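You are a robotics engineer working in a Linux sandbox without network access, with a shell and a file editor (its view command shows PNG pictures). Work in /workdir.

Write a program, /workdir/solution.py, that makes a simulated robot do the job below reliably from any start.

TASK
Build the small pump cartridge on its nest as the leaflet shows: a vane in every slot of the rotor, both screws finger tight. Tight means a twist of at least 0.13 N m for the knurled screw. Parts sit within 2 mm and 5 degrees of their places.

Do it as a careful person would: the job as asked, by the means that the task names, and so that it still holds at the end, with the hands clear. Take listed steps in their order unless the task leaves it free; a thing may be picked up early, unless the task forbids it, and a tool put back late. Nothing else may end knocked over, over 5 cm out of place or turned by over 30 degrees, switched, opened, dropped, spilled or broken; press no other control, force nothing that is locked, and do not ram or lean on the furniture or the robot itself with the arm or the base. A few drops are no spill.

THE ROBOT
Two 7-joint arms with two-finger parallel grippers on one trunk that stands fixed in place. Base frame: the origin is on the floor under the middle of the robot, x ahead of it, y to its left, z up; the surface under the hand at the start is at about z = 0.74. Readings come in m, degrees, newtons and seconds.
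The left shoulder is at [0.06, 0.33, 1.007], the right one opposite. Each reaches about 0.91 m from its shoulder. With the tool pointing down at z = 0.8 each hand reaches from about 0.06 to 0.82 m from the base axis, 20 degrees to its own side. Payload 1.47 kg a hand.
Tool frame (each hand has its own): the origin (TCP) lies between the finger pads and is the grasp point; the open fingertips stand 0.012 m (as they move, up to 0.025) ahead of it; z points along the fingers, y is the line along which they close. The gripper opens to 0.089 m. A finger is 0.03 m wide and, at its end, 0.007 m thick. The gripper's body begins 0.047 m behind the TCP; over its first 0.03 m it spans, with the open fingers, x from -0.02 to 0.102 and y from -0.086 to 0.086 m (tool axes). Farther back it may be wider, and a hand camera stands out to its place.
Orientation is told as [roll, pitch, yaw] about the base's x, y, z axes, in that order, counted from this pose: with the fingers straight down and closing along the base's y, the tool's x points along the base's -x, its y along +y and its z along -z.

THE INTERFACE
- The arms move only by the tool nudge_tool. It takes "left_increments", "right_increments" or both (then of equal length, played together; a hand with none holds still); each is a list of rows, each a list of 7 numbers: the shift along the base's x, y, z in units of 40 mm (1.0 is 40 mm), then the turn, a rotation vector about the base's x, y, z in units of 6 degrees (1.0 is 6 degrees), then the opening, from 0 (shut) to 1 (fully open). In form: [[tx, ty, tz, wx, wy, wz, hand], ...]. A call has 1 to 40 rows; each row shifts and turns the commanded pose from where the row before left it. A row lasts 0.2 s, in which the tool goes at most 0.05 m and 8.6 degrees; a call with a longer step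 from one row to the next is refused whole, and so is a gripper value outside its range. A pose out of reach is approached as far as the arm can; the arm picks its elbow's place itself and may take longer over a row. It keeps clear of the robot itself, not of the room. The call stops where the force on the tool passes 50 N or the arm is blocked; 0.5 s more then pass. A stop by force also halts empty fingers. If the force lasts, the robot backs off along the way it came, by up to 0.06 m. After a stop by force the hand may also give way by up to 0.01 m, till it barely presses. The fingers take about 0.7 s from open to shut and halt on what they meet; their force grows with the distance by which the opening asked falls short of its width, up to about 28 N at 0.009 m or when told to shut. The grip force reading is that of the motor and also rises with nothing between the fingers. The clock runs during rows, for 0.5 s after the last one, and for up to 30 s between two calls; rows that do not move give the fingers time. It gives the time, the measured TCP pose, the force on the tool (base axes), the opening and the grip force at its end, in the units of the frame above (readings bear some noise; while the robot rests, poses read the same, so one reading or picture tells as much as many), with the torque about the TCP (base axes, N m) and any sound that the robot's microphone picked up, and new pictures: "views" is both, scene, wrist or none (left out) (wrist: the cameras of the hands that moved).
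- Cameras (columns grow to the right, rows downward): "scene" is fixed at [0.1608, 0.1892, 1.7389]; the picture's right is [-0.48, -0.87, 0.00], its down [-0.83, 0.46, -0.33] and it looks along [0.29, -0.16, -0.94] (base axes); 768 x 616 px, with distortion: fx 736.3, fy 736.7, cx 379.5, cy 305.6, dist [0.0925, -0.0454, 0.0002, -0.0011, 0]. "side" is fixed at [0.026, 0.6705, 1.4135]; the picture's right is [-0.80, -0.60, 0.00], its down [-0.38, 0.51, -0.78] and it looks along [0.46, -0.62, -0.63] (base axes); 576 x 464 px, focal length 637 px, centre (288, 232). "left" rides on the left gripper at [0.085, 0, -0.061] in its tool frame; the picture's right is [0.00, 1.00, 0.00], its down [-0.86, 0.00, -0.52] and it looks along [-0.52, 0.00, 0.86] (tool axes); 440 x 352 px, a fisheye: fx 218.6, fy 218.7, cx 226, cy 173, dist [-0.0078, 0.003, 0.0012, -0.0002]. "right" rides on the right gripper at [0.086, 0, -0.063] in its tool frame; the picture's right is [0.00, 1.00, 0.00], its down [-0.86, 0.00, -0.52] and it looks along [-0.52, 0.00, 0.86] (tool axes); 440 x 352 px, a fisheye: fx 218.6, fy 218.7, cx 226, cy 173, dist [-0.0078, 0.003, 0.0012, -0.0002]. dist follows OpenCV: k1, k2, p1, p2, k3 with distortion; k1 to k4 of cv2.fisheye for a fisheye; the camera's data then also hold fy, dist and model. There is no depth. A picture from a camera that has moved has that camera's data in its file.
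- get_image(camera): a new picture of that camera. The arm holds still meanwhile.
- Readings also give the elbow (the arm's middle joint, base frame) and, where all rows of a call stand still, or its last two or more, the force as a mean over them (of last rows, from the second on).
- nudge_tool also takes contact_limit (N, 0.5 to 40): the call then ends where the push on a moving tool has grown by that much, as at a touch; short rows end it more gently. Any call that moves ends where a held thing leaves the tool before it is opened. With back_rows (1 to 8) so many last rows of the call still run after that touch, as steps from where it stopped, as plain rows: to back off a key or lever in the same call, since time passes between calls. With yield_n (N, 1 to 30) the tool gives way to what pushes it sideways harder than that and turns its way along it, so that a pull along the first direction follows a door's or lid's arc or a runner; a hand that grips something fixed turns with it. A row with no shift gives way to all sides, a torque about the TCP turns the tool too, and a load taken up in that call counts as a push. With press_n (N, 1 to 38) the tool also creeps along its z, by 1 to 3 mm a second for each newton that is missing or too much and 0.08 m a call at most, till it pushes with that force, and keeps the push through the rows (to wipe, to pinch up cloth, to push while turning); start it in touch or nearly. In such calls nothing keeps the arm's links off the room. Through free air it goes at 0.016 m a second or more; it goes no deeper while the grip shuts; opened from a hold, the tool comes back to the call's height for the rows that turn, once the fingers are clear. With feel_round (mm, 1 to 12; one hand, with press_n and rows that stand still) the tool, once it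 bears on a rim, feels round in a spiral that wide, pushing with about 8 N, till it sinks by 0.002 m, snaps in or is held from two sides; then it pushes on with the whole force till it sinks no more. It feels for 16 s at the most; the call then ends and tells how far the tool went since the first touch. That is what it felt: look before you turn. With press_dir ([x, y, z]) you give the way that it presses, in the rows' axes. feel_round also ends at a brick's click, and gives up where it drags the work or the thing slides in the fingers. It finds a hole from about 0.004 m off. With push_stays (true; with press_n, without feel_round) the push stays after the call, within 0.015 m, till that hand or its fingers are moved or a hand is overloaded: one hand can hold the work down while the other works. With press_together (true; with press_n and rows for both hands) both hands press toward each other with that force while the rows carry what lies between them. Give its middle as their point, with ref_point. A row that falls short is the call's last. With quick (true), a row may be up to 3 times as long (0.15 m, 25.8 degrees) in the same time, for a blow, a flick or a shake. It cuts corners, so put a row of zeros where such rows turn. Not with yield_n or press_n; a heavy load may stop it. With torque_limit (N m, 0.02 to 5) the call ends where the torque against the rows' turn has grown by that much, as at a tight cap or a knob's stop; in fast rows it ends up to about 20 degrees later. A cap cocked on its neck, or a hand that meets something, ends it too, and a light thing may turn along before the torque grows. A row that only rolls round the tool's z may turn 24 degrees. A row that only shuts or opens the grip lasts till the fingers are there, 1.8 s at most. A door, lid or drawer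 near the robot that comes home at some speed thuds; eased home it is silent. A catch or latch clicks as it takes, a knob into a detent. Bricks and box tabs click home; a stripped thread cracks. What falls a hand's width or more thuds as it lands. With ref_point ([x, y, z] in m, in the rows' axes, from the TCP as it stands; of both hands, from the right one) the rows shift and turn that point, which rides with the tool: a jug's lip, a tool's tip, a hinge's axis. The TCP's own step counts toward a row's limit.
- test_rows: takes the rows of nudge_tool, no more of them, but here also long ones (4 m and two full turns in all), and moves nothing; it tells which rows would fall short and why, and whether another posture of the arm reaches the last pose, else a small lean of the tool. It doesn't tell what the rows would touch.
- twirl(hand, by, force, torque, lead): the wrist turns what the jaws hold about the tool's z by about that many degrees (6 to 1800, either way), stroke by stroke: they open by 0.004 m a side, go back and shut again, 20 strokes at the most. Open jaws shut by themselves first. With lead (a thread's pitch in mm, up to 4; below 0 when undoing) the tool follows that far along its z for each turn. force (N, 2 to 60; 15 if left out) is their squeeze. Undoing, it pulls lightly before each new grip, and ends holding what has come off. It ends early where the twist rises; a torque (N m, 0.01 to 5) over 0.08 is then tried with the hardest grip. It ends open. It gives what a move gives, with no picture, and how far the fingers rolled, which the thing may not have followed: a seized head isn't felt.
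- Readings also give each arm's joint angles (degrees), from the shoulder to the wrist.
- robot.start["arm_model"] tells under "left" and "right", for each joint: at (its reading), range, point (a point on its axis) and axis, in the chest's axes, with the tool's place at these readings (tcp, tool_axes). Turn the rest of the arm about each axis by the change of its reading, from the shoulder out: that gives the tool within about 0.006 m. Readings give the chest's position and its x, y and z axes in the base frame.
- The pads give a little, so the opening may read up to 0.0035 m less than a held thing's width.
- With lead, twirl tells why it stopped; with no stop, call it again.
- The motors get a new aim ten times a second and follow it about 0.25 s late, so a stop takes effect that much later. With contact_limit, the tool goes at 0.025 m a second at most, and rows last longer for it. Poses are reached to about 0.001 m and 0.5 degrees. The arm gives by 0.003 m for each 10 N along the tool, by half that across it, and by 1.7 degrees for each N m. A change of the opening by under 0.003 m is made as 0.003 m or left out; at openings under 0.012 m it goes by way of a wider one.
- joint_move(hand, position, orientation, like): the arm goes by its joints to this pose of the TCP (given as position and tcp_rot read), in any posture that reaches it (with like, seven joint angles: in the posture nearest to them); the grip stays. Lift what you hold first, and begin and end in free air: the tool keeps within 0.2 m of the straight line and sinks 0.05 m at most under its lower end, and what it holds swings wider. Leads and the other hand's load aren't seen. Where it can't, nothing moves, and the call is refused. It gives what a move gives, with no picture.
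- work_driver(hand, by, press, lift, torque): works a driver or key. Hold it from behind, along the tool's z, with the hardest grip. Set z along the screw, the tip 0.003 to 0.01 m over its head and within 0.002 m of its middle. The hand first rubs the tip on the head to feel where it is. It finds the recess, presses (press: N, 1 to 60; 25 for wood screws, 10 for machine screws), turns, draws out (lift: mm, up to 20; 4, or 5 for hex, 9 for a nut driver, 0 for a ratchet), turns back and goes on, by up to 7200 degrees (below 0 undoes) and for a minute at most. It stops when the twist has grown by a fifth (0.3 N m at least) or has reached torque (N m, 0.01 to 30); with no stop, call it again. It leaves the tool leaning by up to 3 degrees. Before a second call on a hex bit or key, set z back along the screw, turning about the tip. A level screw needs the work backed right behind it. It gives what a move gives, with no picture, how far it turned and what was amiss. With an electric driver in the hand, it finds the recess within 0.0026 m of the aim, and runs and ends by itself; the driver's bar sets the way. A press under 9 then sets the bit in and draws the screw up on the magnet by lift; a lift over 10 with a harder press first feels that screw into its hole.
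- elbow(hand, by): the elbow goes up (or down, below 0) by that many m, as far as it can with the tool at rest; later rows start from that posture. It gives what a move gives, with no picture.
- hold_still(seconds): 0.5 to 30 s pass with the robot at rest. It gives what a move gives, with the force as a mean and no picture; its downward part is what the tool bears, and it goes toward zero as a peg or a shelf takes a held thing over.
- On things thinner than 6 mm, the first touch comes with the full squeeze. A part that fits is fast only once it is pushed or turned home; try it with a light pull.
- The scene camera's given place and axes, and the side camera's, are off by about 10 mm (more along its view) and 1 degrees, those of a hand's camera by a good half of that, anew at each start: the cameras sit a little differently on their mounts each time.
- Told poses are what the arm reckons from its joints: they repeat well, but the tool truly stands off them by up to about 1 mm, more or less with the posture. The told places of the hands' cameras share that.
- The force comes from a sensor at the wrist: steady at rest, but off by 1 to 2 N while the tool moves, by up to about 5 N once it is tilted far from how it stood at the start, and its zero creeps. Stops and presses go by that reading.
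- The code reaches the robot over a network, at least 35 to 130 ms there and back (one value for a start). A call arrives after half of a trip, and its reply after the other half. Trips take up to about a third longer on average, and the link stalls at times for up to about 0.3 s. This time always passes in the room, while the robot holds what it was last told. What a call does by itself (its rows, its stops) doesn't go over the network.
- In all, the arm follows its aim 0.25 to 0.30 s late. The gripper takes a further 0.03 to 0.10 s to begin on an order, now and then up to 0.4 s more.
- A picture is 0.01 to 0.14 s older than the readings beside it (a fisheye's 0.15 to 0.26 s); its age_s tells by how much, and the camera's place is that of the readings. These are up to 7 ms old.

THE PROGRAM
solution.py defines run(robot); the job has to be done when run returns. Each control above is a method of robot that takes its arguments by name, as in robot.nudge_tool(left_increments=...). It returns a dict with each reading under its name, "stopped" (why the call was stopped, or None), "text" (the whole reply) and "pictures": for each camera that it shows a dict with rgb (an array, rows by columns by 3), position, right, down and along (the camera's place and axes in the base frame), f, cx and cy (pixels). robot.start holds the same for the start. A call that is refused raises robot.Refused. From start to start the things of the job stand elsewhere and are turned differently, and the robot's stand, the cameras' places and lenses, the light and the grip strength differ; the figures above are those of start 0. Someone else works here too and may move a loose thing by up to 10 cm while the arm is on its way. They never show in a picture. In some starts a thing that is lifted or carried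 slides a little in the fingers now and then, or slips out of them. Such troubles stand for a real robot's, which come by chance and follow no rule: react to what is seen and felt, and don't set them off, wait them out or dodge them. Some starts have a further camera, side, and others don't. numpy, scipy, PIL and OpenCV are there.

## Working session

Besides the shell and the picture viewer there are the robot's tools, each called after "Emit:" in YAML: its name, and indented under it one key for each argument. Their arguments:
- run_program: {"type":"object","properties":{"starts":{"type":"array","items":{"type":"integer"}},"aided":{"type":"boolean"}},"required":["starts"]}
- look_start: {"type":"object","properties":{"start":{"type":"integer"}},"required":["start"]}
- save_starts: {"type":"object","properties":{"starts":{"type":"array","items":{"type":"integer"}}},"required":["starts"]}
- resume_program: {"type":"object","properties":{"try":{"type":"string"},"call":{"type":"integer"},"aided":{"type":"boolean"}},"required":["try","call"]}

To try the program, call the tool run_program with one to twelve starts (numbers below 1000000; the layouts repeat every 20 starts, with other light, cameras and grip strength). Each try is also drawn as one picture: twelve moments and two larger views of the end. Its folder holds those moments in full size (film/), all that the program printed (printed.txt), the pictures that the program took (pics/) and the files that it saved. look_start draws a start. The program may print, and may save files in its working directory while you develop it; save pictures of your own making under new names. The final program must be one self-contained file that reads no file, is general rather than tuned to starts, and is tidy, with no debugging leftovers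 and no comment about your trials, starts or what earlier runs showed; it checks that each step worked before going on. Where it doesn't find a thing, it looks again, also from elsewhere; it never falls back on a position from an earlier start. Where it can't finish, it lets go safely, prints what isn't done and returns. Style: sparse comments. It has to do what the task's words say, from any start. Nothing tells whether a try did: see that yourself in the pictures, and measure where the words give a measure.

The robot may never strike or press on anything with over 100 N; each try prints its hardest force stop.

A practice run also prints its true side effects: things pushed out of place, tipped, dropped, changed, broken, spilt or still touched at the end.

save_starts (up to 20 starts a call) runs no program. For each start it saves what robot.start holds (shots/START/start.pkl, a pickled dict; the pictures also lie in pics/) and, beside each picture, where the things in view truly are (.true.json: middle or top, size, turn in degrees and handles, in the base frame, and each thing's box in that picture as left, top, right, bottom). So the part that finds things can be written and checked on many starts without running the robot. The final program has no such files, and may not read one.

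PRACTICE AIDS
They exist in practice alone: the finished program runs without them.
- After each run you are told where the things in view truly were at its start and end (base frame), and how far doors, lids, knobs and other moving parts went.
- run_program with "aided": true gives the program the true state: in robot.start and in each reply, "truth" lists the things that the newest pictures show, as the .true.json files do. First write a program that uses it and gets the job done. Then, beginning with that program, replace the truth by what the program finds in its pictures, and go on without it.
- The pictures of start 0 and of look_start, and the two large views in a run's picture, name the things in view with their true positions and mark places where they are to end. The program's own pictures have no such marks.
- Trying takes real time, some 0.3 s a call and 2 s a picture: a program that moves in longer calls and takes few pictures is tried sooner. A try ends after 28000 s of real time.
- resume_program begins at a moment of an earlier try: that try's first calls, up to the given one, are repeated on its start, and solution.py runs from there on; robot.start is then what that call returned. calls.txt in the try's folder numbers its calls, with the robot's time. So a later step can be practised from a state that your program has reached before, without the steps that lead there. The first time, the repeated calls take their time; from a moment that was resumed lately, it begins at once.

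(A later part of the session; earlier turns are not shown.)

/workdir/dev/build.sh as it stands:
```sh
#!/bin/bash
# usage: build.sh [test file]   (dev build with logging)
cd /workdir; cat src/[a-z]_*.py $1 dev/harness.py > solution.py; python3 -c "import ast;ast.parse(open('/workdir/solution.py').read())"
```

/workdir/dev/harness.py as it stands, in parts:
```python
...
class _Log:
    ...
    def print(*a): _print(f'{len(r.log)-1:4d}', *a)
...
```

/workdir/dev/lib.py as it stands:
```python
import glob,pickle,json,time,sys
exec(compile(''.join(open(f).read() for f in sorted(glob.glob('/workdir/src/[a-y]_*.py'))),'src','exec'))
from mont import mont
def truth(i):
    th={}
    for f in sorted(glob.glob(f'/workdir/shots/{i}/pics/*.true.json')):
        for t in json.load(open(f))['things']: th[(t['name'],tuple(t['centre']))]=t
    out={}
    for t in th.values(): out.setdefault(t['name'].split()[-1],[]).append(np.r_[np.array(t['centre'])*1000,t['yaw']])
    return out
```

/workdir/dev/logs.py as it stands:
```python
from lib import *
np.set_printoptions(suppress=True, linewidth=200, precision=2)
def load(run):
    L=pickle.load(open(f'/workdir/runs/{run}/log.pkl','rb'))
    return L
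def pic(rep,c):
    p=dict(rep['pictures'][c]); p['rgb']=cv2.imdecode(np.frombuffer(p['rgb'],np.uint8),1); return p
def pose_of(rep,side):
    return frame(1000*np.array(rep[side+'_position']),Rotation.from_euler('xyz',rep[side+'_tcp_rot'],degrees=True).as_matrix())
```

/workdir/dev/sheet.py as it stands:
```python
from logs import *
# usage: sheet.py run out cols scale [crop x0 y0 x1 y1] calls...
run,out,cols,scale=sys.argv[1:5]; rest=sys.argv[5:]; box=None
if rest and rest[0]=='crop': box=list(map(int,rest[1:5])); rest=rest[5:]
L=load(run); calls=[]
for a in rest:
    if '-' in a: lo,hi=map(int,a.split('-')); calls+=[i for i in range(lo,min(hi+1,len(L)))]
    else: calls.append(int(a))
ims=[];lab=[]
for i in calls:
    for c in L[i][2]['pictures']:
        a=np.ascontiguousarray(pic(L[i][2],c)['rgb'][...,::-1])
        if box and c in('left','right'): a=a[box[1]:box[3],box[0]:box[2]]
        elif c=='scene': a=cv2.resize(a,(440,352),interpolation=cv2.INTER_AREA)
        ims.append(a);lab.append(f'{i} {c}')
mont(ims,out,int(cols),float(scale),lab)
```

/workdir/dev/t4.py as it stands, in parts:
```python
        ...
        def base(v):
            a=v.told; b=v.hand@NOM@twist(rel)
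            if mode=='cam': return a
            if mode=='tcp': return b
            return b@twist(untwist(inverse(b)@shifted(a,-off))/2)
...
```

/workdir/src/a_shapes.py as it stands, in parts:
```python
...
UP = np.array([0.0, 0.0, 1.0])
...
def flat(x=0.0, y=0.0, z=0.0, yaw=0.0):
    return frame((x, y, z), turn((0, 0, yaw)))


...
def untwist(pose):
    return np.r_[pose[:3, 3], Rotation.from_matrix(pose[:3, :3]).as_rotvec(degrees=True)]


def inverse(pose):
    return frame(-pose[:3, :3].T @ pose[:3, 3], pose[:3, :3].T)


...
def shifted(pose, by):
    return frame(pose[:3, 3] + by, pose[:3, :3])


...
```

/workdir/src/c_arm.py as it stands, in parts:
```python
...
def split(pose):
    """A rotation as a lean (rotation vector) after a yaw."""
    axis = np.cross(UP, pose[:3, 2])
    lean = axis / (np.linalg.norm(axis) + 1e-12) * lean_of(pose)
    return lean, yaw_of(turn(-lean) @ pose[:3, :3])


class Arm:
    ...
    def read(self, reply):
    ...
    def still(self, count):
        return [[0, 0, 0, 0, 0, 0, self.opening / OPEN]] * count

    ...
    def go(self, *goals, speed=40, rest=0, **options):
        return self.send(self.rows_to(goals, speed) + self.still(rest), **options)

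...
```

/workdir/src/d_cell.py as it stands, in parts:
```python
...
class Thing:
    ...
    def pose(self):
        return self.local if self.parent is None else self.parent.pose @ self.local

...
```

```bash
cd /workdir; grep -v '^\s*$' runs/009_start15/printed.txt | grep -v ' nest \| spot \| lift \| push \| over \| held \| grip ' | cut -c1-200 | tail -n +3; echo; grep -v '^\s*$' runs/009_start7/printed.txt | grep -v ' nest \| lift \| push \| over \| held ' | cut -c1-200 | sed -n '8,60p'
```

```text
  48 in [-0.27  0.45 39.15  0.36  0.14  0.26] [ 0.1 -0.1 -4.5]
  51 down [-0.98  0.79 -0.75  0.22  0.17  0.26] [-1.5  0.1 -2.8] 84.0
  55 placed plate 0.71 [ 0.27 -1.13  0.    0.    0.    0.24]
  55 truth [('plate', [0.65, 0.1, 0.77], 90.0, 0, [0.759, 0.78])]
  58 inspect pin tray [0.95, 0.3, 0.46] [ 3.25  1.93 -0.    0.    0.    1.68]
  58 plan dowel ('right', 19.2, -20, 0, 12, 15.4, 11.4, 167, 208)
  75 in [ 0.27 -0.    7.21 -0.06  0.13 -0.  ] [-1.4 -1.2  3.5]
  76 down [ 0.65 -0.34  0.01 -0.06  0.13 -0.  ] [-0.2 -0.5  2.4] 6.0
  80 placed dowel 0.77 [ 0.43 -0.02  0.   -0.    0.    0.  ]
  80 plate 0.83 [-0.26 -0.97 18.9   0.    0.   -0.05]
  80 truth [('dowel', [0.615, 0.1, 0.797], -150.0, 0, [0.771, 0.824])]
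  80 plan dowel ('right', 22.7, 0, 0, 12, 7.8, 9.3, 145, 184)
  91 in [-0.02  0.1   3.5   0.1   0.   -0.05] [-1.2 -0.2 -0.2]
  92 down [ 0.06  0.07 -0.3   0.1   0.   -0.25] [-0.7 -0.3  2.1] 6.0
  96 placed dowel 0.86 [-0.03  0.23 -0.   -0.   -0.    0.  ]
  96 plate 0.82 [ 0.11 -1.09 18.9   0.    0.    0.05]
  96 truth [('dowel', [0.686, 0.099, 0.797], -151.0, 0, [0.771, 0.824])]
  96 plan ring ('left', 10.5, 120, 0, 0, 9.0, 9.0, 124, 51)
  99 plan ring ('left', 8.5, -60, 0, 0, 9.0, 9.0, 304, 231)
 111 in [ 0.24 -0.14 38.96  0.05  0.19  0.27] [ 0.2  0.  -4.6]
 112 down [-0.44 -0.12  0.76  0.11  0.1   0.26] [ 0.4  0.2 -3.6] 83.6
 116 placed ring 0.75 [-0.19 -0.11  0.   -0.   -0.   -0.02]
 116 truth [('plate', [0.65, 0.1, 0.77], 90.0, 0, [0.759, 0.78]), ('ring', [0.65, 0.1, 0.792], 90.0, 0, [0.78, 0.804])]
 116 plan rotor ('left', 6.1, 162, 0, 0, 20.0, 6.0, 187, 201)
 127 in [ 0.36  0.2  18.83 -0.18  0.05 -0.27] [ 0.3  0.4 -3. ]
 128 down [-0.09  0.13 14.13 -0.18  0.05 -0.27] [ 0.4  0.4 -2.6] 53.199999999999996
 132 placed rotor 0.88 [ 1.09 -0.26  0.    0.    0.   -0.07]
 132 truth [('plate', [0.65, 0.1, 0.77], 90.0, 0, [0.759, 0.78]), ('ring', [0.65, 0.1, 0.792], 90.0, 0, [0.78, 0.804]), ('rotor', [0.65, 0.1, 0.792], -54.0, 0, [0.78, 0.804])]
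 134 inspect vane tray [0.99, 0.52, 0.33] [ 3.8   1.86 -0.01  0.    0.   -1.16]
 134 plan vane ('left', 10.6, 0, 0, 0, 7.1, 5.2, 203, 146)
 145 in [ 0.33  0.05 19.57  0.1   0.    0.05] [0.5 0.5 0.2]
 146 down [ 0.37  0.28 15.17  0.1   0.    0.05] [0.5 0.2 0. ] 3.6
 150 placed vane 0.59 [ 0.19  0.28  0.   -0.    0.   -0.19]
 150 truth [('vane', [0.638, 0.118, 0.792], -54.0, 0, [0.78, 0.804])]
 150 plan vane ('left', 10.5, 180, 0, 0, 7.3, 5.2, 26, 77)
 163 in [ 0.08  0.44 23.24  0.1   0.1  -0.23] [0.2 0.4 0.6]
 163 down [ 0.08  0.44 23.24  0.1   0.1  -0.23] [0.2 0.4 0.6] 3.6
 171 in [-0.26  0.26 19.44  0.1   0.1  -0.17] [0.4 0.4 0. ]
 172 down [-0.38 -0.07 14.94  0.1   0.1  -0.17] [0.5 0.3 0.1] 3.6
 176 placed vane 0.59 [-0.34 -0.08  0.    0.   -0.    0.09]
 176 truth [('vane', [0.638, 0.083, 0.792], 54.0, 0, [0.78, 0.804])]
 176 plan vane ('left', 10.5, 0, 0, 0, 7.3, 5.2, 209, 254)
 188 in [ 0.02  0.29 19.53  0.2  -0.    0.03] [0.4 0.1 0.2]
 189 down [ 0.18  0.41 14.73  0.2  -0.    0.03] [0.5 0.4 0.4] 3.6
 193 placed vane 0.64 [ 0.24 -0.43  0.    0.    0.   -0.03]
 193 truth [('vane', [0.663, 0.118, 0.792], 53.0, 0, [0.78, 0.804])]
 193 plan vane ('left', 10.8, 0, 0, 0, 7.3, 5.2, 212, 148)
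 206 in [-0.39  0.12 19.62 -0.1  -0.    0.02] [0.6 0.5 0.2]
 207 down [-0.31  0.06 14.82 -0.1  -0.    0.02] [0.6 0.2 0.2] 3.6
 211 placed vane 0.82 [ 0.48 -0.12  0.    0.    0.   -0.17]
 211 truth [('vane', [0.663, 0.082, 0.792], -54.0, 0, [0.78, 0.804])]
 211 plan vane ('left', 11.0, 180, 0, 0, 7.3, 5.2, 34, 109)
 230 in [ 0.04  0.48 23.01 -0.   -0.   -0.38] [0.6 0.6 0.2]
 230 down [ 0.04  0.48 23.01 -0.   -0.   -0.38] [0.6 0.6 0.2] 3.6
 238 in [-0.15  0.64 23.01 -0.   -0.   -0.31] [0.4 0.6 0.2]
 238 down [-0.15  0.64 23.01 -0.   -0.   -0.31] [0.4 0.6 0.2] 3.6
 246 in [ 0.27  0.57 22.91 -0.   -0.    0.14] [0.3 0.4 0.1]
 246 down [ 0.27  0.57 22.91 -0.   -0.    0.14] [0.3 0.4 0.1] 3.6
 255 in [-0.1  -0.02 19.11 -0.   -0.    0.13] [0.8 0.5 0. ]
 256 down [ 0.1   0.08 14.91 -0.   -0.    0.13] [0.8 0.5 0.1] 3.6
 260 placed vane 0.5 [-0.38  0.2   0.   -0.   -0.   -0.08]
 260 truth [('vane', [0.651, 0.123, 0.792], 87.0, 0, [0.78, 0.804])]
 260 plan vane ('left', 10.9, 180, 0, 0, 7.3, 5.2, 25, 113)
 277 in [ 0.28  0.32 23.5  -0.1   0.1  -0.33] [0.4 0.5 0.5]
 277 down [ 0.28  0.32 23.5  -0.1   0.1  -0.33] [0.4 0.5 0.5] 3.6
 284 in [ 0.45 -0.12 22.9  -0.1   0.1  -0.29] [0.6 0.4 0.5]
 284 down [ 0.45 -0.12 22.9  -0.1   0.1  -0.29] [0.6 0.4 0.5] 3.6
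 292 in [ 0.46  0.75 23.6   0.2  -0.    0.23] [1.  0.4 0.9]
 292 down [ 0.46  0.75 23.6   0.2  -0.    0.23] [1.  0.4 0.9] 3.6
 299 in [ 0.56  0.45 23.61  0.1  -0.    0.17] [0.6 0.5 0.9]
 299 down [ 0.56  0.45 23.61  0.1  -0.    0.17] [0.6 0.5 0.9] 3.6
 305 placed vane 0.41 [-0.18 -0.23  0.    0.   -0.    0.04]
 305 truth []
 305 plan vane ('left', 22.5, 180, 7.5, 0, 7.3, 1.4, 28, 40)
 324 in [ 0.16 -0.23 23.1   0.   -0.1  -0.18] [0.1 0.2 0.5]
 324 down [ 0.16 -0.23 23.1   0.   -0.1  -0.18] [0.1 0.2 0.5] 3.6
 335 in [-0.22 -1.07 23.1   0.   -0.1   0.28] [0.2 0.  0.5]
 335 down [-0.22 -1.07 23.1   0.   -0.1   0.28] [0.2 0.  0.5] 3.6
 348 in [-0.31 -1.2  23.2   0.   -0.1   0.24] [ 0.6 -0.1  0.5]
 348 down [-0.31 -1.2  23.2   0.   -0.1   0.24] [ 0.6 -0.1  0.5] 3.6
 360 in [-0.22  0.91 23.97 -0.    0.1   0.04] [0.9 0.4 1.1]
 360 down [-0.22  0.91 23.97 -0.    0.1   0.04] [0.9 0.4 1.1] 3.6
 366 placed vane 0.86 [-0.05 -0.26  0.    0.    0.   -0.56]
 366 truth [('vane', [0.63, 0.094, 0.792], 15.0, 0, [0.78, 0.804])]
 366 plan vane ('left', 25.0, 0, -7.5, 0, 7.3, 1.2, 210, 184)
 386 in [-0.25 -0.55 22.67  0.1  -0.1  -0.04] [0.9 0.7 0.8]
 386 down [-0.25 -0.55 22.67  0.1  -0.1  -0.04] [0.9 0.7 0.8] 3.6
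 393 in [-0.05 -0.18 22.77  0.1  -0.1   0.31] [0.3 0.9 0.7]
 393 down [-0.05 -0.18 22.77  0.1  -0.1   0.31] [0.3 0.9 0.7] 3.6
 400 in [ 0.24 -0.19 22.66  0.1  -0.1   0.06] [0.5 0.9 0.6]
 400 down [ 0.24 -0.19 22.66  0.1  -0.1   0.06] [0.5 0.9 0.6] 3.6
 411 in [ 0.12 -0.41 18.98  0.1  -0.3   0.17] [-1.9  1.3  1.3]
 412 down [ 0.16 -0.19 14.58  0.1  -0.3   0.17] [-2.   1.2  1.1] 3.6
 416 placed vane 0.82 [-0.11  0.45 -0.   -0.   -0.   -0.12]
 416 truth [('vane', [0.63, 0.107, 0.792], -19.0, 0, [0.78, 0.804])]
 416 plan vane ('left', 25.8, 0, 7.5, 6, 5.1, 2.1, 214, 183)
 431 in [ 0.31 -0.16 18.76  0.1   0.1   0.07] [0.7 0.1 0.3]
 432 down [ 0.02 -0.26 14.46  0.1   0.1   0.07] [ 0.7 -0.2  0.1] 3.6
 436 placed vane 0.55 [-0.3  -0.38 -0.    0.   -0.   -0.05]
 436 truth [('vane', [0.672, 0.093, 0.792], -18.0, 0, [0.78, 0.804])]
 436 plan vane ('left', 28.0, 0, 7.5, 6, 5.1, 1.7, 217, 218)
 453 in [-0.17  0.71 23.78  0.2   0.2   0.14] [0.6 0.4 0.9]
 453 down [-0.17  0.71 23.78  0.2   0.2   0.14] [0.6 0.4 0.9] 3.6
 459 in [-0.27  0.03 19.19  0.01  0.3  -0.06] [0.5 0.6 0.4]
 460 down [-0.46  0.09 14.49  0.01  0.3  -0.06] [0.8 0.2 0.3] 3.6
 464 placed vane 0.68 [-0.27  0.34 -0.   -0.   -0.   -0.1 ]
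 464 truth [('vane', [0.671, 0.106, 0.792], 17.0, 0, [0.78, 0.804])]
 464 plan cover ('left', 4.9, -90, 0, 0, 20.0, 20.0, 39, 21)
 478 in [ 0.05  1.01 14.88  0.17  0.08  0.1 ] [ 0.5  0.2 -5.2]
 480 down [0.05 0.34 1.78 0.07 0.38 0.1 ] [-0.3  1.7  2.9] 37.6
 484 placed cover 0.52 [ 0.34  0.03  0.01 -0.    0.    1.7 ]
 484 truth [('plate', [0.65, 0.1, 0.77], 90.0, 0, [0.759, 0.78]), ('ring', [0.65, 0.1, 0.792], 90.0, 0, [0.78, 0.804]), ('rotor', [0.65, 0.1, 0.792], -55.0, 0, [0.78, 0.804]), ('cover', [0.65, 0.1, 0.
 484 plan screw ('right', 20.2, 0, 0, 6, 17.4, 3.7, 143, 217)
 504 in [ 0.2  -0.12 31.23  0.    0.1  -0.22] [-0.1 -0.1 -0.3]
 505 down [ 0.11 -0.02  3.03  0.    0.1  -0.22] [ 0.1 -0.2 -0.1] 18.0
 509 placed screw 0.41 [-0.77 -0.22 -0.    0.   -0.    0.  ]
 509 truth []
 514 [624.7 124.  863.3] 26.4 None 0]]
fingers rolled: 1080.0
strokes: 7
 516    STOP the twist at the wrist rose to the torque asked for
 516 [624.4 124.4 862.5] 26.4 the twist at the wrist rose to the torque asked for 0]]
fingers rolled: 489.0
strokes: 5
stopped: the twist at the wrist rose to the torque asked for
 518    STOP the twist at the wrist rose to the torque asked for
 518 [624.3 124.2 862.3] 27.2 the twist at the wrist rose to the torque asked for 0]]
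fingers rolled: 1.0
strokes: 2
stopped: the twist at the wrist rose to the torque asked for
 521 plan screw ('right', 23.2, 20, 0, 12, 20.0, 5.4, 121, 132)
 535 in [ 0.08 -0.33 31.85 -0.44  0.05 -0.19] [-2.4  0.6  0.6]
 536 down [ 0.46 -0.78  4.15 -0.34  0.09 -0.11] [-3.2  0.6  1.2] 17.6
 540 placed screw 0.5 [ 1.35 -0.53  0.    0.    0.    0.  ]
 540 truth []
 545    STOP it turns too hard, or the strokes slip, at about 0.16 N m
 545 [675.2  75.7 861.6] 27.2 it turns too hard, or the strokes slip, at about 0.16 N m 0]]
fingers rolled: 253.0
strokes: 6
stopped: it turns too hard, or the strokes slip, at about 0.16 N m
 547    STOP the twist at the wrist rose to the torque asked for
 547 [675.2  76.  861.6] 26.4 the twist at the wrist rose to the torque asked for 0]]
fingers rolled: 69.0
strokes: 3
stopped: the twist at the wrist rose to the torque asked for
 549    STOP the twist at the wrist rose to the torque asked for
 549 [675.1  76.  861.6] 26.4 the twist at the wrist rose to the torque asked for 0]]
fingers rolled: 1.0
strokes: 2
stopped: the twist at the wrist rose to the torque asked for
 552 
real 1028 cpu 33

  51 truth [('plate', [0.55, -0.001, 0.77], -90.0, 0, [0.759, 0.78])]
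  54 inspect pin tray [0.53, 0.57, 0.3] [-10.93 -96.    -0.     0.     0.    -3.15]
  54 plan dowel ('right', 9.2, 90, 0, 0, 5.5, 12.8, 35, 35)
  56 spot pin tray 1 0.14 [-4.53 -0.55 -0.   -0.    0.   -1.09]
  58 inspect pin tray [0.57, 0.46, 0.34] [-0.56 -4.6   0.    0.    0.    0.2 ]
  58 plan dowel ('right', 9.2, 90, 0, 0, 5.5, 12.8, 36, 35)
  60 spot pin tray 1 0.21 [-3.84  1.09 -0.   -0.    0.   -0.21]
  62 inspect pin tray [0.65, 0.42, 0.33] [-9.71 -0.6  -0.    0.    0.   -0.03]
  62 plan dowel ('right', 9.2, -90, 0, 0, 5.5, 12.8, 217, 215)
  64 spot pin tray 1 0.43 [-2.94 -2.21  0.    0.   -0.   -0.3 ]
  66 inspect pin tray [0.62, 0.49, 0.34] [-0.87 -0.17  0.    0.    0.   -0.02]
  66 plan dowel ('right', 9.2, 90, 0, 0, 5.5, 12.8, 37, 35)
  68 spot pin tray 1 0.21 [-2.39 -1.71  0.    0.   -0.   -0.28]
  70 inspect pin tray [0.64, 0.44, 0.34] [0.   0.25 0.   0.   0.   0.04]
  73 grip 0.0 [ 0.1 -0.1  0.7] [-0.05  0.82 -0.04  0.    0.   -0.13]
  73 TROUBLE dowel the dowel is not in the fingers
  75 []
  76 plan dowel ('right', 9.4, 180, 0, 0, 5.5, 11.7, 303, 305)
  78 spot pin tray 1 0.42 [-2.29 -2.91 -0.    0.   -0.   -0.09]
  80 inspect pin tray [0.6, 0.48, 0.31] [-0.02  0.15 -0.    0.    0.   -0.07]
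  80 plan dowel ('right', 9.4, 0, 0, 0, 5.5, 11.7, 123, 125)
  82 spot pin tray 1 0.48 [-0.7  -3.18  0.    0.   -0.    0.08]
  82 spot dowel 0.11 [ 0.01  0.21 -0.   -0.    0.   -0.  ]
  86 grip 0.0 [ 0.2 -0.2  1. ] [ 1.08  0.54  0.97 -0.2   0.    0.17]
  86 TROUBLE dowel the dowel is not in the fingers
  88 []
  89 plan ring ('left', 9.8, 50, 0, 0, 9.0, 9.0, 98, 174)
  92 spot ring 0.68 0.74 [-3.11  1.58  0.01  0.   -0.    1.71]
  95 grip 83.6 [-0.4  0.1  0.2] [ 0.17  0.02 -0.2  -0.    0.   -0.12]
 106 in [ 0.1  -0.04 38.75  0.02  0.1  -0.15] [ 0.4 -0.1 -4.5]
 109 down [ 0.67 -0.1   1.55 -0.17 -0.13 -0.05] [-0.3  0.2 -4.1] 82.8
 113 placed ring 0.76 [ 0.44  0.29  0.   -0.   -0.   -3.72]
 113 truth [('plate', [0.55, -0.001, 0.77], -90.0, 0, [0.759, 0.78]), ('ring', [0.551, -0.001, 0.792], -94.0, 0, [0.78, 0.804])]
 113 plan rotor ('left', 5.9, 198, 0, 0, 20.0, 6.0, 270, 286)
 115 spot rotor 0.67 0.78 [-0.38 -2.56 -0.   -0.    0.   -1.92]
 119 grip 53.2 [-0.3  0.4  2.9] [-0.37 -0.47  0.36 -0.    0.    0.22]
 127 in [ 0.31 -0.   19.68  0.02  0.07  0.  ] [ 0.2 -0.4 -2.8]
 128 down [-0.96 -0.29 15.28 -0.2   0.1  -0.  ] [ 2.2 -2.6 -2.4] 53.199999999999996
 132 placed rotor 0.93 [-0.35 -0.03  0.01 -0.    0.    3.83]
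 132 truth [('plate', [0.55, -0.001, 0.77], -90.0, 0, [0.759, 0.78]), ('ring', [0.55, 0.0, 0.792], -94.0, 0, [0.78, 0.804]), ('rotor', [0.55, 0.0, 0.792], 94.0, 0, [0.78, 0.804])]
 134 inspect vane tray [1.0, 0.6, 0.51] [-4.03  2.53 -0.01  0.    0.    0.16]
 134 TROUBLE vane no hand can bring the vane to its place
 136 []
 137 TROUBLE vane no hand can bring the vane to its place
 139 []
 140 TROUBLE vane no hand can bring the vane to its place
 142 []
 143 TROUBLE vane no hand can bring the vane to its place
 145 []
 146 TROUBLE vane no hand can bring the vane to its place
 148 []
 149 plan vane ('left', 51.5, 0, 7.5, 25, 1.9, 5.3, 217, 201)
 151 spot vane tray 1 1.0 [-0.66  0.41  0.    0.   -0.    0.06]
```

```bash
cd /workdir/dev; python3 sheet.py 009_start7 ../v/a.png 3 1.2 3 52-62 134; python3 - <<'E'
from logs import *
L=load('009_start7')
for i in (0,3,54,134,len(L)-1):
    print(i,[(t['name'],t['centre'],t['yaw']) for t in L[i][2]['truth'] if 'vane' not in t['name']])
E
sed -n 1,3p ../runs/009_start7/printed.txt
```

```text
0 [('outlet plate', [0.604, 0.1, 0.75], -120.0), ('small cam ring', [0.445, 0.275, 0.752], -139.0), ('slotted rotor', [0.407, -0.061, 0.752], 58.0), ('inlet cover', [0.602, 0.35, 0.753], -61.0), ('short dowel', [0.573, -0.206, 0.771], -100.0), ('short dowel', [0.566, -0.245, 0.771], -100.0)]
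3 [('outlet plate', [0.604, 0.1, 0.75], -120.0), ('small cam ring', [0.445, 0.275, 0.752], -139.0), ('slotted rotor', [0.407, -0.061, 0.752], 58.0), ('inlet cover', [0.602, 0.35, 0.753], -61.0), ('short dowel', [0.573, -0.206, 0.771], -100.0), ('short dowel', [0.566, -0.245, 0.771], -100.0)]
54 [('outlet plate', [0.55, -0.001, 0.77], -90.0), ('small cam ring', [0.445, 0.275, 0.752], -139.0), ('slotted rotor', [0.407, -0.061, 0.752], 58.0), ('inlet cover', [0.602, 0.35, 0.753], -61.0), ('short dowel', [0.573, -0.206, 0.771], -100.0), ('short dowel', [0.566, -0.245, 0.771], -100.0)]
134 [('outlet plate', [0.55, -0.001, 0.77], -90.0), ('small cam ring', [0.55, 0.0, 0.792], -94.0), ('slotted rotor', [0.55, 0.0, 0.792], 94.0), ('inlet cover', [0.602, 0.35, 0.753], -61.0), ('short dowel', [0.573, -0.206, 0.771], -100.0), ('short dowel', [0.566, -0.245, 0.771], -100.0)]
338 [('outlet plate', [0.55, -0.001, 0.77], -90.0), ('small cam ring', [0.55, 0.001, 0.792], -95.0), ('slotted rotor', [0.55, 0.0, 0.792], 94.0), ('inlet cover', [0.546, 0.003, 0.817], -90.0), ('short dowel', [0.573, -0.206, 0.771], -100.0), ('short dowel', [0.566, -0.245, 0.771], -100.0)]
   3 [('nest', 0.73, [552.0, -15.0], 90), ('plate', 0.72, [607.0, 84.0], 57), ('ring', 0.73, [450.0, 260.0], 40), ('rotor', 0.69, [408.0, -72.0], 24), ('cover', 0.65, [608.0, 334.0], 119), ('vane tray', 0.98, [448.0, -232.0], 165), ('pin tray', 0.88, [560.0, -278.0], 78)]
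  17 mount [ 0.32 -0.83 -7.41 -0.1  -0.36  0.57] nest [550.33  -0.11  89.97] 0.87 [0.17 0.15 0.09 0.03 0.02 0.01]
  32 mount [ 3.44  3.43 -6.1   0.17 -0.39 -0.37] nest [549.99   0.19  90.02] 0.86 [0.2  0.27 0.25 0.03 0.02 0.02]
```

View /workdir/v/a.png

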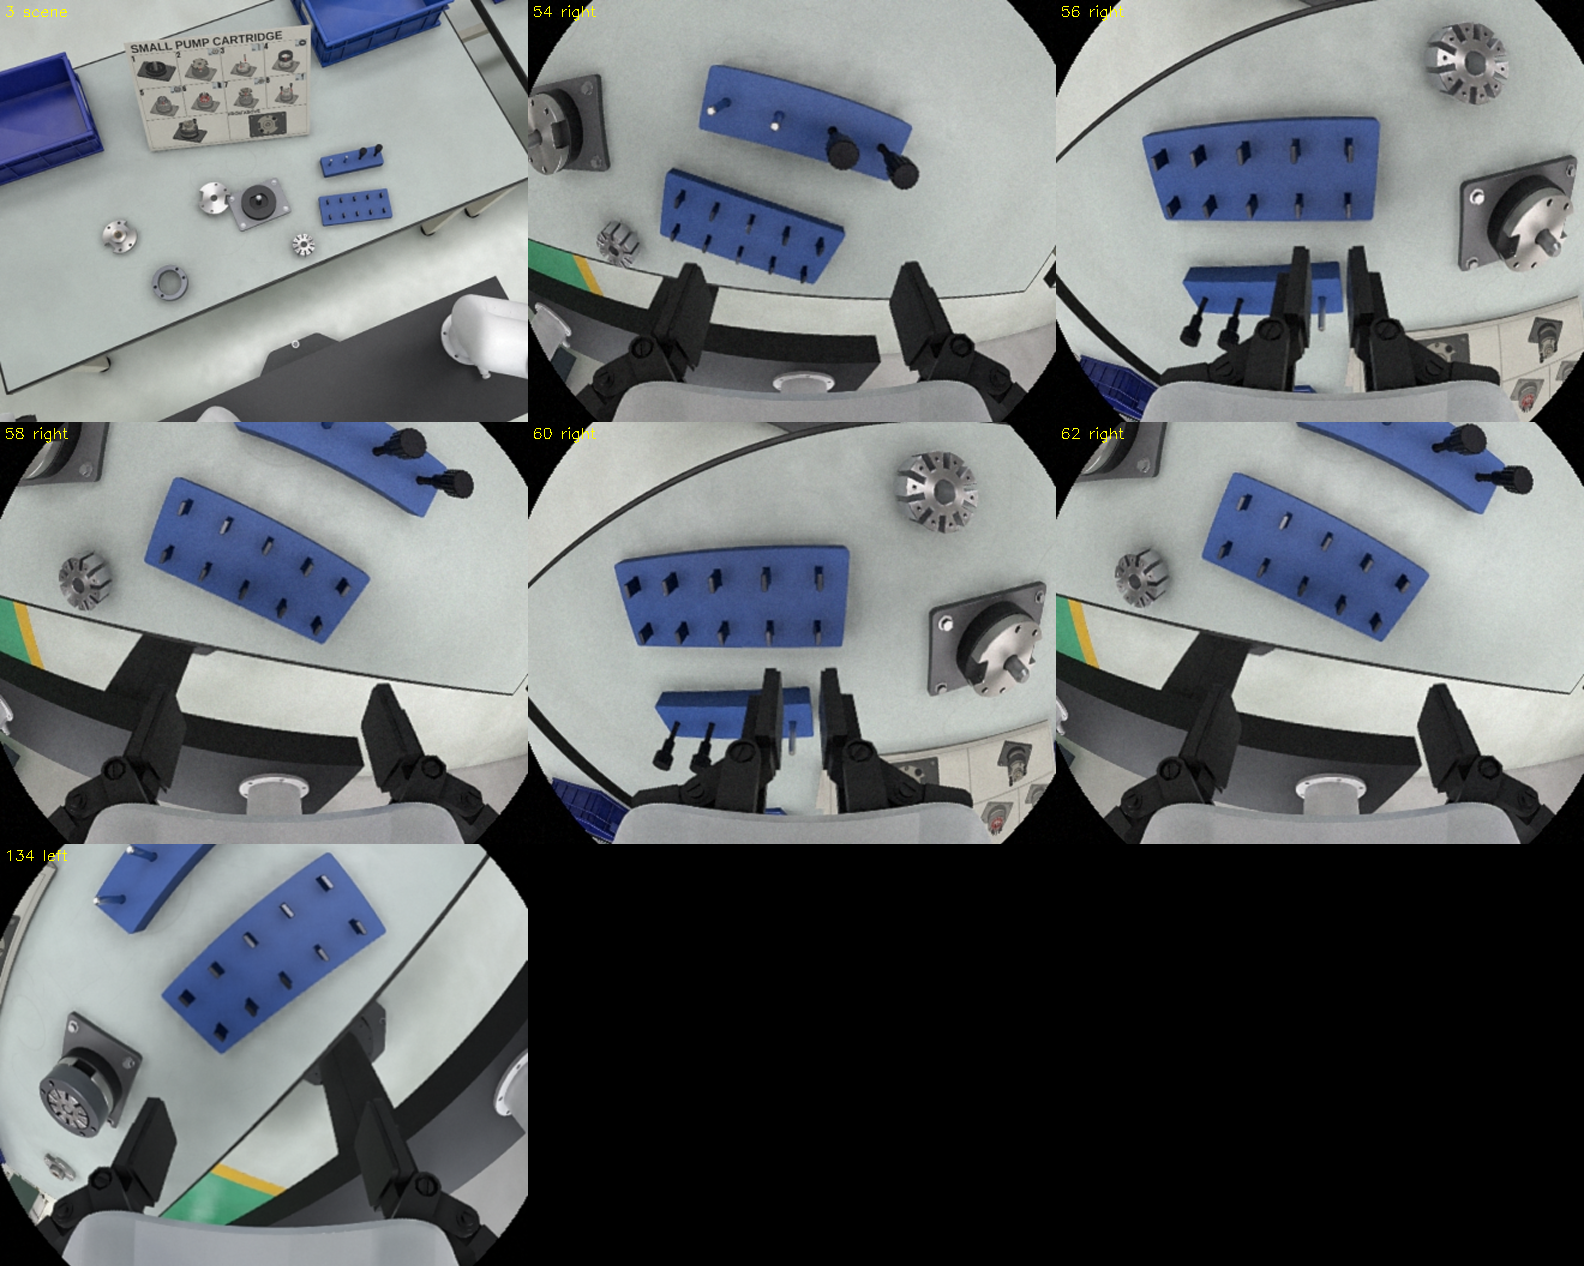

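```bash
cd /workdir; sed -n '158,166p' runs/009_start15/calls.txt | cut -c1-200; grep -v '^\s*$' runs/009_start15/printed.txt | awk '$1>=150 && $1<=176' | cut -c1-200; cd dev; python3 - <<'E'
from logs import *
L=load('009_start15')
for i in range(155,165):
    n,kw,r=L[i]; print(i,n,{k:(len(v) if isinstance(v,list) else v) for k,v in kw.items()},r.get('time'),r.get('left_position'),r.get('left_tcp_rot'))
print(L[162][2]['text'][:1500])
print(L[162][2].keys())
E
```

```text
158 301.7 s nudge_tool
159 301.7 s get_image
160 303.3 s nudge_tool
161 305.4 s nudge_tool
162 307.0 s nudge_tool
163 308.7 s nudge_tool
164 308.8 s get_image
165 310.6 s nudge_tool
166 310.7 s get_image
 150 nest 0.93 [ 0.16  0.04  0.   -0.    0.   -0.06]
 150 placed vane 0.59 [ 0.19  0.28  0.   -0.    0.   -0.19]
 150 truth [('vane', [0.638, 0.118, 0.792], -54.0, 0, [0.78, 0.804])]
 150 plan vane ('left', 10.5, 180, 0, 0, 7.3, 5.2, 26, 77)
 152 spot vane tray 1 0.65 [-0.08  0.01 -0.02 -0.   -0.    0.08]
 152 spot vane 0.91 [ 0.41  0.52 -0.   -0.    0.   -0.12]
 155 grip 3.6 [0.6 0.6 0.3] [ 0.3   0.33  0.22 -0.1  -0.1   0.07]
 156 lift 3.6 [0.3 0.5 0.2]
 159 nest 0.79 [ 0.1  -0.48  0.   -0.    0.    0.13]
 160 over [ 0.01  0.02 26.04  0.1   0.1  -0.23] [0.3 0.7 0.4]
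 161    push [ 0.23 -0.23  4.34] [-0.1 -0.3  0.2] [-0.06  0.06  0.03]
 162    push [ 0.34 -0.29  4.34] [-0.4 -0.4  0.2] [-0.06  0.05  0.01]
 163    push [ 0.29 -0.25  4.24] [-0.1 -0.3  0.2] [-0.06  0.08  0.01]
 163 in [ 0.08  0.44 23.24  0.1   0.1  -0.23] [0.2 0.4 0.6]
 163 down [ 0.08  0.44 23.24  0.1   0.1  -0.23] [0.2 0.4 0.6] 3.6
 166 nest 0.8 [-0.48  0.84  0.    0.   -0.   -0.07]
 168 over [-0.31  0.35 26.24  0.1   0.1  -0.17] [0.6 0.4 0.2]
 169    push [0.48 0.04 3.64] [-0.5  0.1  0.2] [-0.04  0.05  0.02]
 170    push [0.44 0.03 3.34] [-0.5  0.1 -0.2] [-0.08  0.03  0.01]
 171 in [-0.26  0.26 19.44  0.1   0.1  -0.17] [0.4 0.4 0. ]
 172 down [-0.38 -0.07 14.94  0.1   0.1  -0.17] [0.5 0.3 0.1] 3.6
 176 nest 0.85 [-0.29  0.13  0.    0.   -0.   -0.05]
 176 placed vane 0.59 [-0.34 -0.08  0.    0.   -0.    0.09]
 176 truth [('vane', [0.638, 0.083, 0.792], 54.0, 0, [0.78, 0.804])]
 176 plan vane ('left', 10.5, 0, 0, 0, 7.3, 5.2, 209, 254)
155 nudge_tool {'left_increments': 3} 295.6 [0.5714, -0.008, 0.7802] [-0.1, -0.1, -7.2]
156 nudge_tool {'left_increments': 7} 297.6 [0.5713, -0.0079, 0.8016] [-0.1, -0.1, -7.2]
157 get_image {'camera': 'left'} None None None
158 nudge_tool {'left_increments': 17} 301.7 [0.6385, 0.0841, 0.8531] [-0.2, -0.2, 54.0]
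159 get_image {'camera': 'left'} None None None
160 nudge_tool {'left_increments': 5, 'contact_limit': 4} 303.3 [0.6385, 0.0838, 0.8413] [-0.2, -0.2, 54.0]
161 nudge_tool {'left_increments': 8, 'contact_limit': 5} 305.4 [0.6388, 0.0836, 0.8386] [-0.2, -0.2, 54.0]
162 nudge_tool {'left_increments': 6, 'contact_limit': 5} 307.0 [0.6389, 0.0835, 0.8386] [-0.2, -0.2, 54.0]
163 nudge_tool {'left_increments': 6, 'contact_limit': 5} 308.7 [0.6388, 0.0835, 0.8385] [-0.2, -0.2, 54.0]
164 get_image {'camera': 'left'} None None None
time: 307.0
left_position: [0.6389, 0.0835, 0.8386]
left_tcp_rot: [-0.2, -0.2, 54.0]
left_wrist_force: [-0.1, 0.3, 0.6]
left_wrist_torque: [-0.06, 0.05, 0.01]
left_gripper_width: 0.0036
left_gripper_force: 25.9
left_joint angles: [34.4, 39.1, -15.0, 84.4, 11.0, 57.7, -109.2]
left_elbow: [0.2529, 0.215, 1.202]
right_position: [0.2508, -0.6197, 1.0011]
right_tcp_rot: [0.2, -0.2, 179.8]
right_wrist_force: [0.0, 0.4, 0.4]
right_wrist_torque: [-0.06, 0.01, 0.01]
right_gripper_width: 0.018
right_gripper_force: 0.1
right_joint angles: [-25.2, -28.5, -26.3, 135.3, -13.2, 71.2, -44.2]
right_elbow: [-0.0391, -0.309, 1.2871]
left joints allow a turn about the tool's z of: [80.0, -310.0]
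chest position: [0.0001, 0.0002, 1.0069]
chest axes: [[1.0, 0.0, 0.0], [0.0, 1.0, 0.0], [0.0, 0.0, 1.0]]
stopped in row 5 (left hand): the force on the tool changed by as much as was asked; the commanded pose now lies on the row's line, as far along as the tool got
dict_keys(['stopped', 'text', 'time', 'left_position', 'left_tcp_rot', 'left_wrist_force', 'left_wrist_torque', 'left_gripper_width', 'left_gripper_force', 'left_joint angles', 'left_elbow', 'right_position', 'right_tcp_rot', 'right_wrist_force', 'right_wrist_torque', 'right_gripper_width', 'right_gripper_force', 'right_joint angles', 'right_elbow', "left joints allow a turn about the tool's z of", 'chest position', 'chest axes', 'stopped in row 5 (left hand)', 'truth', 'pictures'])
```

```bash
cd /workdir; cat > dev/e1.py <<'E'

def bare_arm(robot, side):
    a = Arm.__new__(Arm); a.robot, a.side, a.sign = robot, side, 1 if side == 'left' else -1
    a.shoulder = np.array([60, 330 * a.sign, 1007.]); a.read(robot.start); a.opening = 0; a.aim, a.readings = a.pose, 1
    return a
def tail(a): return a.reply['text'].split('chest axes')[1].split('\n', 1)[-1].replace('\n', ' | ')[:330]
def tr(a, *names): return [(t['name'].split()[-1], t['centre'], t['yaw'], t['tilt']) for t in a.reply['truth'] if t['name'].split()[-1] in names and np.hypot(*(np.array(t['centre'][:2]) * 1000 - a.pose[:2, 3])) < 30 and (t['centre'][2] > 0.794 or 'vane' not in t['name'])]
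def run(robot):
    a = bare_arm(robot, 'left'); base = a.pose
    for k, (dx, dy) in enumerate([(0, 0.8), (0, -1), (0, 1.5), (-1.5, 0), (0, -2), (-1.5, 1.5), (-2.5, -1), (0, 0)]):
        over = base @ flat(dx, dy)
        a.go(over, speed=5, rest=1); t0 = a.reply['time']
        a.go(shifted(over, -5 * UP), speed=1, contact_limit=3)
        p0 = untwist(inverse(base) @ a.pose)[:3]
        a.read(robot.nudge_tool(left_increments=a.still(3), press_n=8, feel_round=3)); a.aim = a.pose
        print((dx, dy), p0, untwist(inverse(base) @ a.pose)[:3], a.force, round(a.reply['time'] - t0, 1), tail(a), tr(a, 'rotor', 'ring', 'vane'))
        a.go(shifted(a.aim, UP * (base[2, 3] - a.pose[2, 3])), speed=4, rest=1)
E
bash dev/build.sh dev/e1.py
```

```text
(no output)
```

Emit:
resume_program:
  try: "009_start15"
  call: 160
  aided: true

```text
start 15: the program ran to its end; ended at 399 s after 32 calls; force stops 0; side effects: vc vane is still touched; picture: runs/010_start15/film.png
truly, at the start (base frame, m): outlet plate middle [0.501, 0.145, 0.75], turned 93.0 degrees; small cam ring middle [0.726, 0.446, 0.752], turned -166.0 degrees; slotted rotor middle [0.623, 0.267, 0.752], turned -54.0 degrees; small vane middle [0.536, 0.03, 0.757], turned -7.0 degrees; small vane middle [0.532, -0.003, 0.757], turned -7.0 degrees; small vane middle [0.528, -0.037, 0.757], turned -7.0 degrees; small vane middle [0.523, -0.071, 0.757], turned -7.0 degrees; small vane middle [0.519, -0.105, 0.757], turned -7.0 degrees; small vane middle [0.576, 0.025, 0.757], turned -7.0 degrees; small vane middle [0.572, -0.008, 0.757], turned -7.0 degrees; small vane middle [0.567, -0.042, 0.757], turned -7.0 degrees; small vane middle [0.563, -0.076, 0.757], turned -7.0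 degrees; small vane middle [0.559, -0.11, 0.757], turned -7.0 degrees; inlet cover middle [0.739, 0.205, 0.753], turned -61.0 degrees; short dowel middle [0.756, -0.036, 0.771], turned -124.0 degrees; short dowel middle [0.733, -0.069, 0.771], turned -124.0 degrees
truly, at the end (base frame, m): outlet plate middle [0.65, 0.1, 0.77], turned 90.0 degrees; small cam ring middle [0.65, 0.1, 0.792], turned 90.0 degrees; slotted rotor middle [0.65, 0.1, 0.792], turned -57.0 degrees; small vane middle [0.536, 0.03, 0.757], turned -7.0 degrees; small vane middle [0.532, -0.003, 0.757], turned -7.0 degrees; small vane middle [0.528, -0.037, 0.757], turned -7.0 degrees; small vane middle [0.523, -0.071, 0.757], turned -7.0 degrees; small vane middle [0.519, -0.105, 0.757], turned -7.0 degrees; small vane middle [0.638, 0.118, 0.792], turned -57.0 degrees; small vane middle [0.637, 0.084, 0.818], turned 53.0 degrees; small vane middle [0.567, -0.042, 0.757], turned -7.0 degrees; small vane middle [0.563, -0.076, 0.757], turned -7.0 degrees; small vane middle [0.559, -0.11, 0.757], turned -7.0 degrees; inlet cover middle [0.739, 0.205, 0.753], turned -61.0 degrees; short dowel middle [0.615, 0.1, 0.797], turned -150.0 degrees; short dowel middle [0.686, 0.1, 0.797], turned -151.0 degrees
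ommanded pose is now the measured one
  11 (0, 1.5) [-0.29  1.41 -2.89] [ -1.74   2.03 -13.39] [0.9 0.4 1.2] 5.6 stopped in row 3 (left hand): it sank and bears again, or is held from two sides; the commanded pose is now the measured one [('ring', [0.65, 0.1, 0.792], 90.0, 0), ('rotor', [0.65, 0.1, 0.792], -57.0, 0), ('vane', [0.636, 0.083, 0.805], 54.0, 1)]
  15    STOP stopped in row 3 (left hand): it sank and bears again, or is held from two sides; the commanded pose is now the measured one
  15 (-1.5, 0) [-1.68 -0.59 -2.1 ] [ -0.7    3.16 -13.29] [ 1.5 -0.2  0.6] 8.6 stopped in row 3 (left hand): it sank and bears again, or is held from two sides; the commanded pose is now the measured one [('ring', [0.65, 0.1, 0.792], 90.0, 0), ('rotor', [0.65, 0.1, 0.792], -58.0, 0), ('vane', [0.636, 0.084, 0.805], 53.0, 1)]
  19 (0, -2) [-0.24 -2.39 -2.11] [ 2.08 -0.82 -2.31] [-1.4 -1.4  7.8] 18.9 : [[1.0, 0.0, 0.0002], [0.0, 1.0, 0.0001], [-0.0002, -0.0001, 1.0]] [('ring', [0.65, 0.1, 0.792], 90.0, 0), ('rotor', [0.65, 0.1, 0.792], -58.0, 0), ('vane', [0.641, 0.084, 0.816], 53.0, 1)]
  23    STOP stopped in row 3 (left hand): it sank and bears again, or is held from two sides; the commanded pose is now the measured one
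  23 (-1.5, 1.5) [-0.74  2.2  -3.49] [ -1.17   2.44 -13.49] [2.  0.1 0.2] 4.4 stopped in row 3 (left hand): it sank and bears again, or is held from two sides; the commanded pose is now the measured one [('ring', [0.65, 0.1, 0.792], 90.0, 0), ('rotor', [0.65, 0.1, 0.792], -57.0, 0), ('vane', [0.636, 0.084, 0.805], 54.0, 0)]
  27    STOP stopped in row 3 (left hand): it sank and bears again, or is held from two sides; the commanded pose is now the measured one
  27 (-2.5, -1) [-2.09 -1.38 -2.2 ] [ -0.41   2.75 -13.19] [ 1.7 -0.9  1.7] 11.7 stopped in row 3 (left hand): it sank and bears again, or is held from two sides; the commanded pose is now the measured one [('ring', [0.65, 0.1, 0.792], 90.0, 0), ('rotor', [0.65, 0.1, 0.792], -58.0, 0), ('vane', [0.637, 0.084, 0.805], 53.0, 1)]
  31    STOP stopped in row 3 (left hand): it sank and bears again, or is held from two sides; the commanded pose is now the measured one
  31 (0, 0) [ 0.06 -0.43 -2.5 ] [ -0.58   3.   -13.39] [ 2.1 -0.1  1. ] 8.1 stopped in row 3 (left hand): it sank and bears again, or is held from two sides; the commanded pose is now the measured one [('ring', [0.65, 0.1, 0.792], 90.0, 0), ('rotor', [0.65, 0.1, 0.792], -58.0, 0), ('vane', [0.636, 0.084, 0.805], 53.0, 1)]
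real 178 cpu 1
```

```bash
cd /workdir; cut -c1-330 runs/010_start15/printed.txt | grep -v STOP | head -4
```

```text
   3 (0, 0.8) [-0.53  0.38 -3.2 ] [ -0.3    1.59 -13.29] [0.  0.1 0.7] 5.0 stopped in row 3 (left hand): it sank and bears again, or is held from two sides; the commanded pose is now the measured one [('ring', [0.65, 0.1, 0.792], 90.0, 0), ('rotor', [0.65, 0.1, 0.792], -56.0, 0), ('vane', [0.637, 0.084, 0.805], 54.0, 1)]
   7 (0, -1) [-0.31 -1.45 -1.9 ] [ -0.51   2.55 -13.39] [ 1.4 -0.4  1. ] 11.3 stopped in row 3 (left hand): it sank and bears again, or is held from two sides; the commanded pose is now the measured one [('ring', [0.65, 0.1, 0.792], 90.0, 0), ('rotor', [0.65, 0.1, 0.792], -58.0, 0), ('vane', [0.637, 0.084, 0.805], 53.0, 1)]
  11 (0, 1.5) [-0.29  1.41 -2.89] [ -1.74   2.03 -13.39] [0.9 0.4 1.2] 5.6 stopped in row 3 (left hand): it sank and bears again, or is held from two sides; the commanded pose is now the measured one [('ring', [0.65, 0.1, 0.792], 90.0, 0), ('rotor', [0.65, 0.1, 0.792], -57.0, 0), ('vane', [0.636, 0.083, 0.805], 54.0, 1)]
  15 (-1.5, 0) [-1.68 -0.59 -2.1 ] [ -0.7    3.16 -13.29] [ 1.5 -0.2  0.6] 8.6 stopped in row 3 (left hand): it sank and bears again, or is held from two sides; the commanded pose is now the measured one [('ring', [0.65, 0.1, 0.792], 90.0, 0), ('rotor', [0.65, 0.1, 0.792], -58.0, 0), ('vane', [0.636, 0.084, 0.805], 53.0, 1)]
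```

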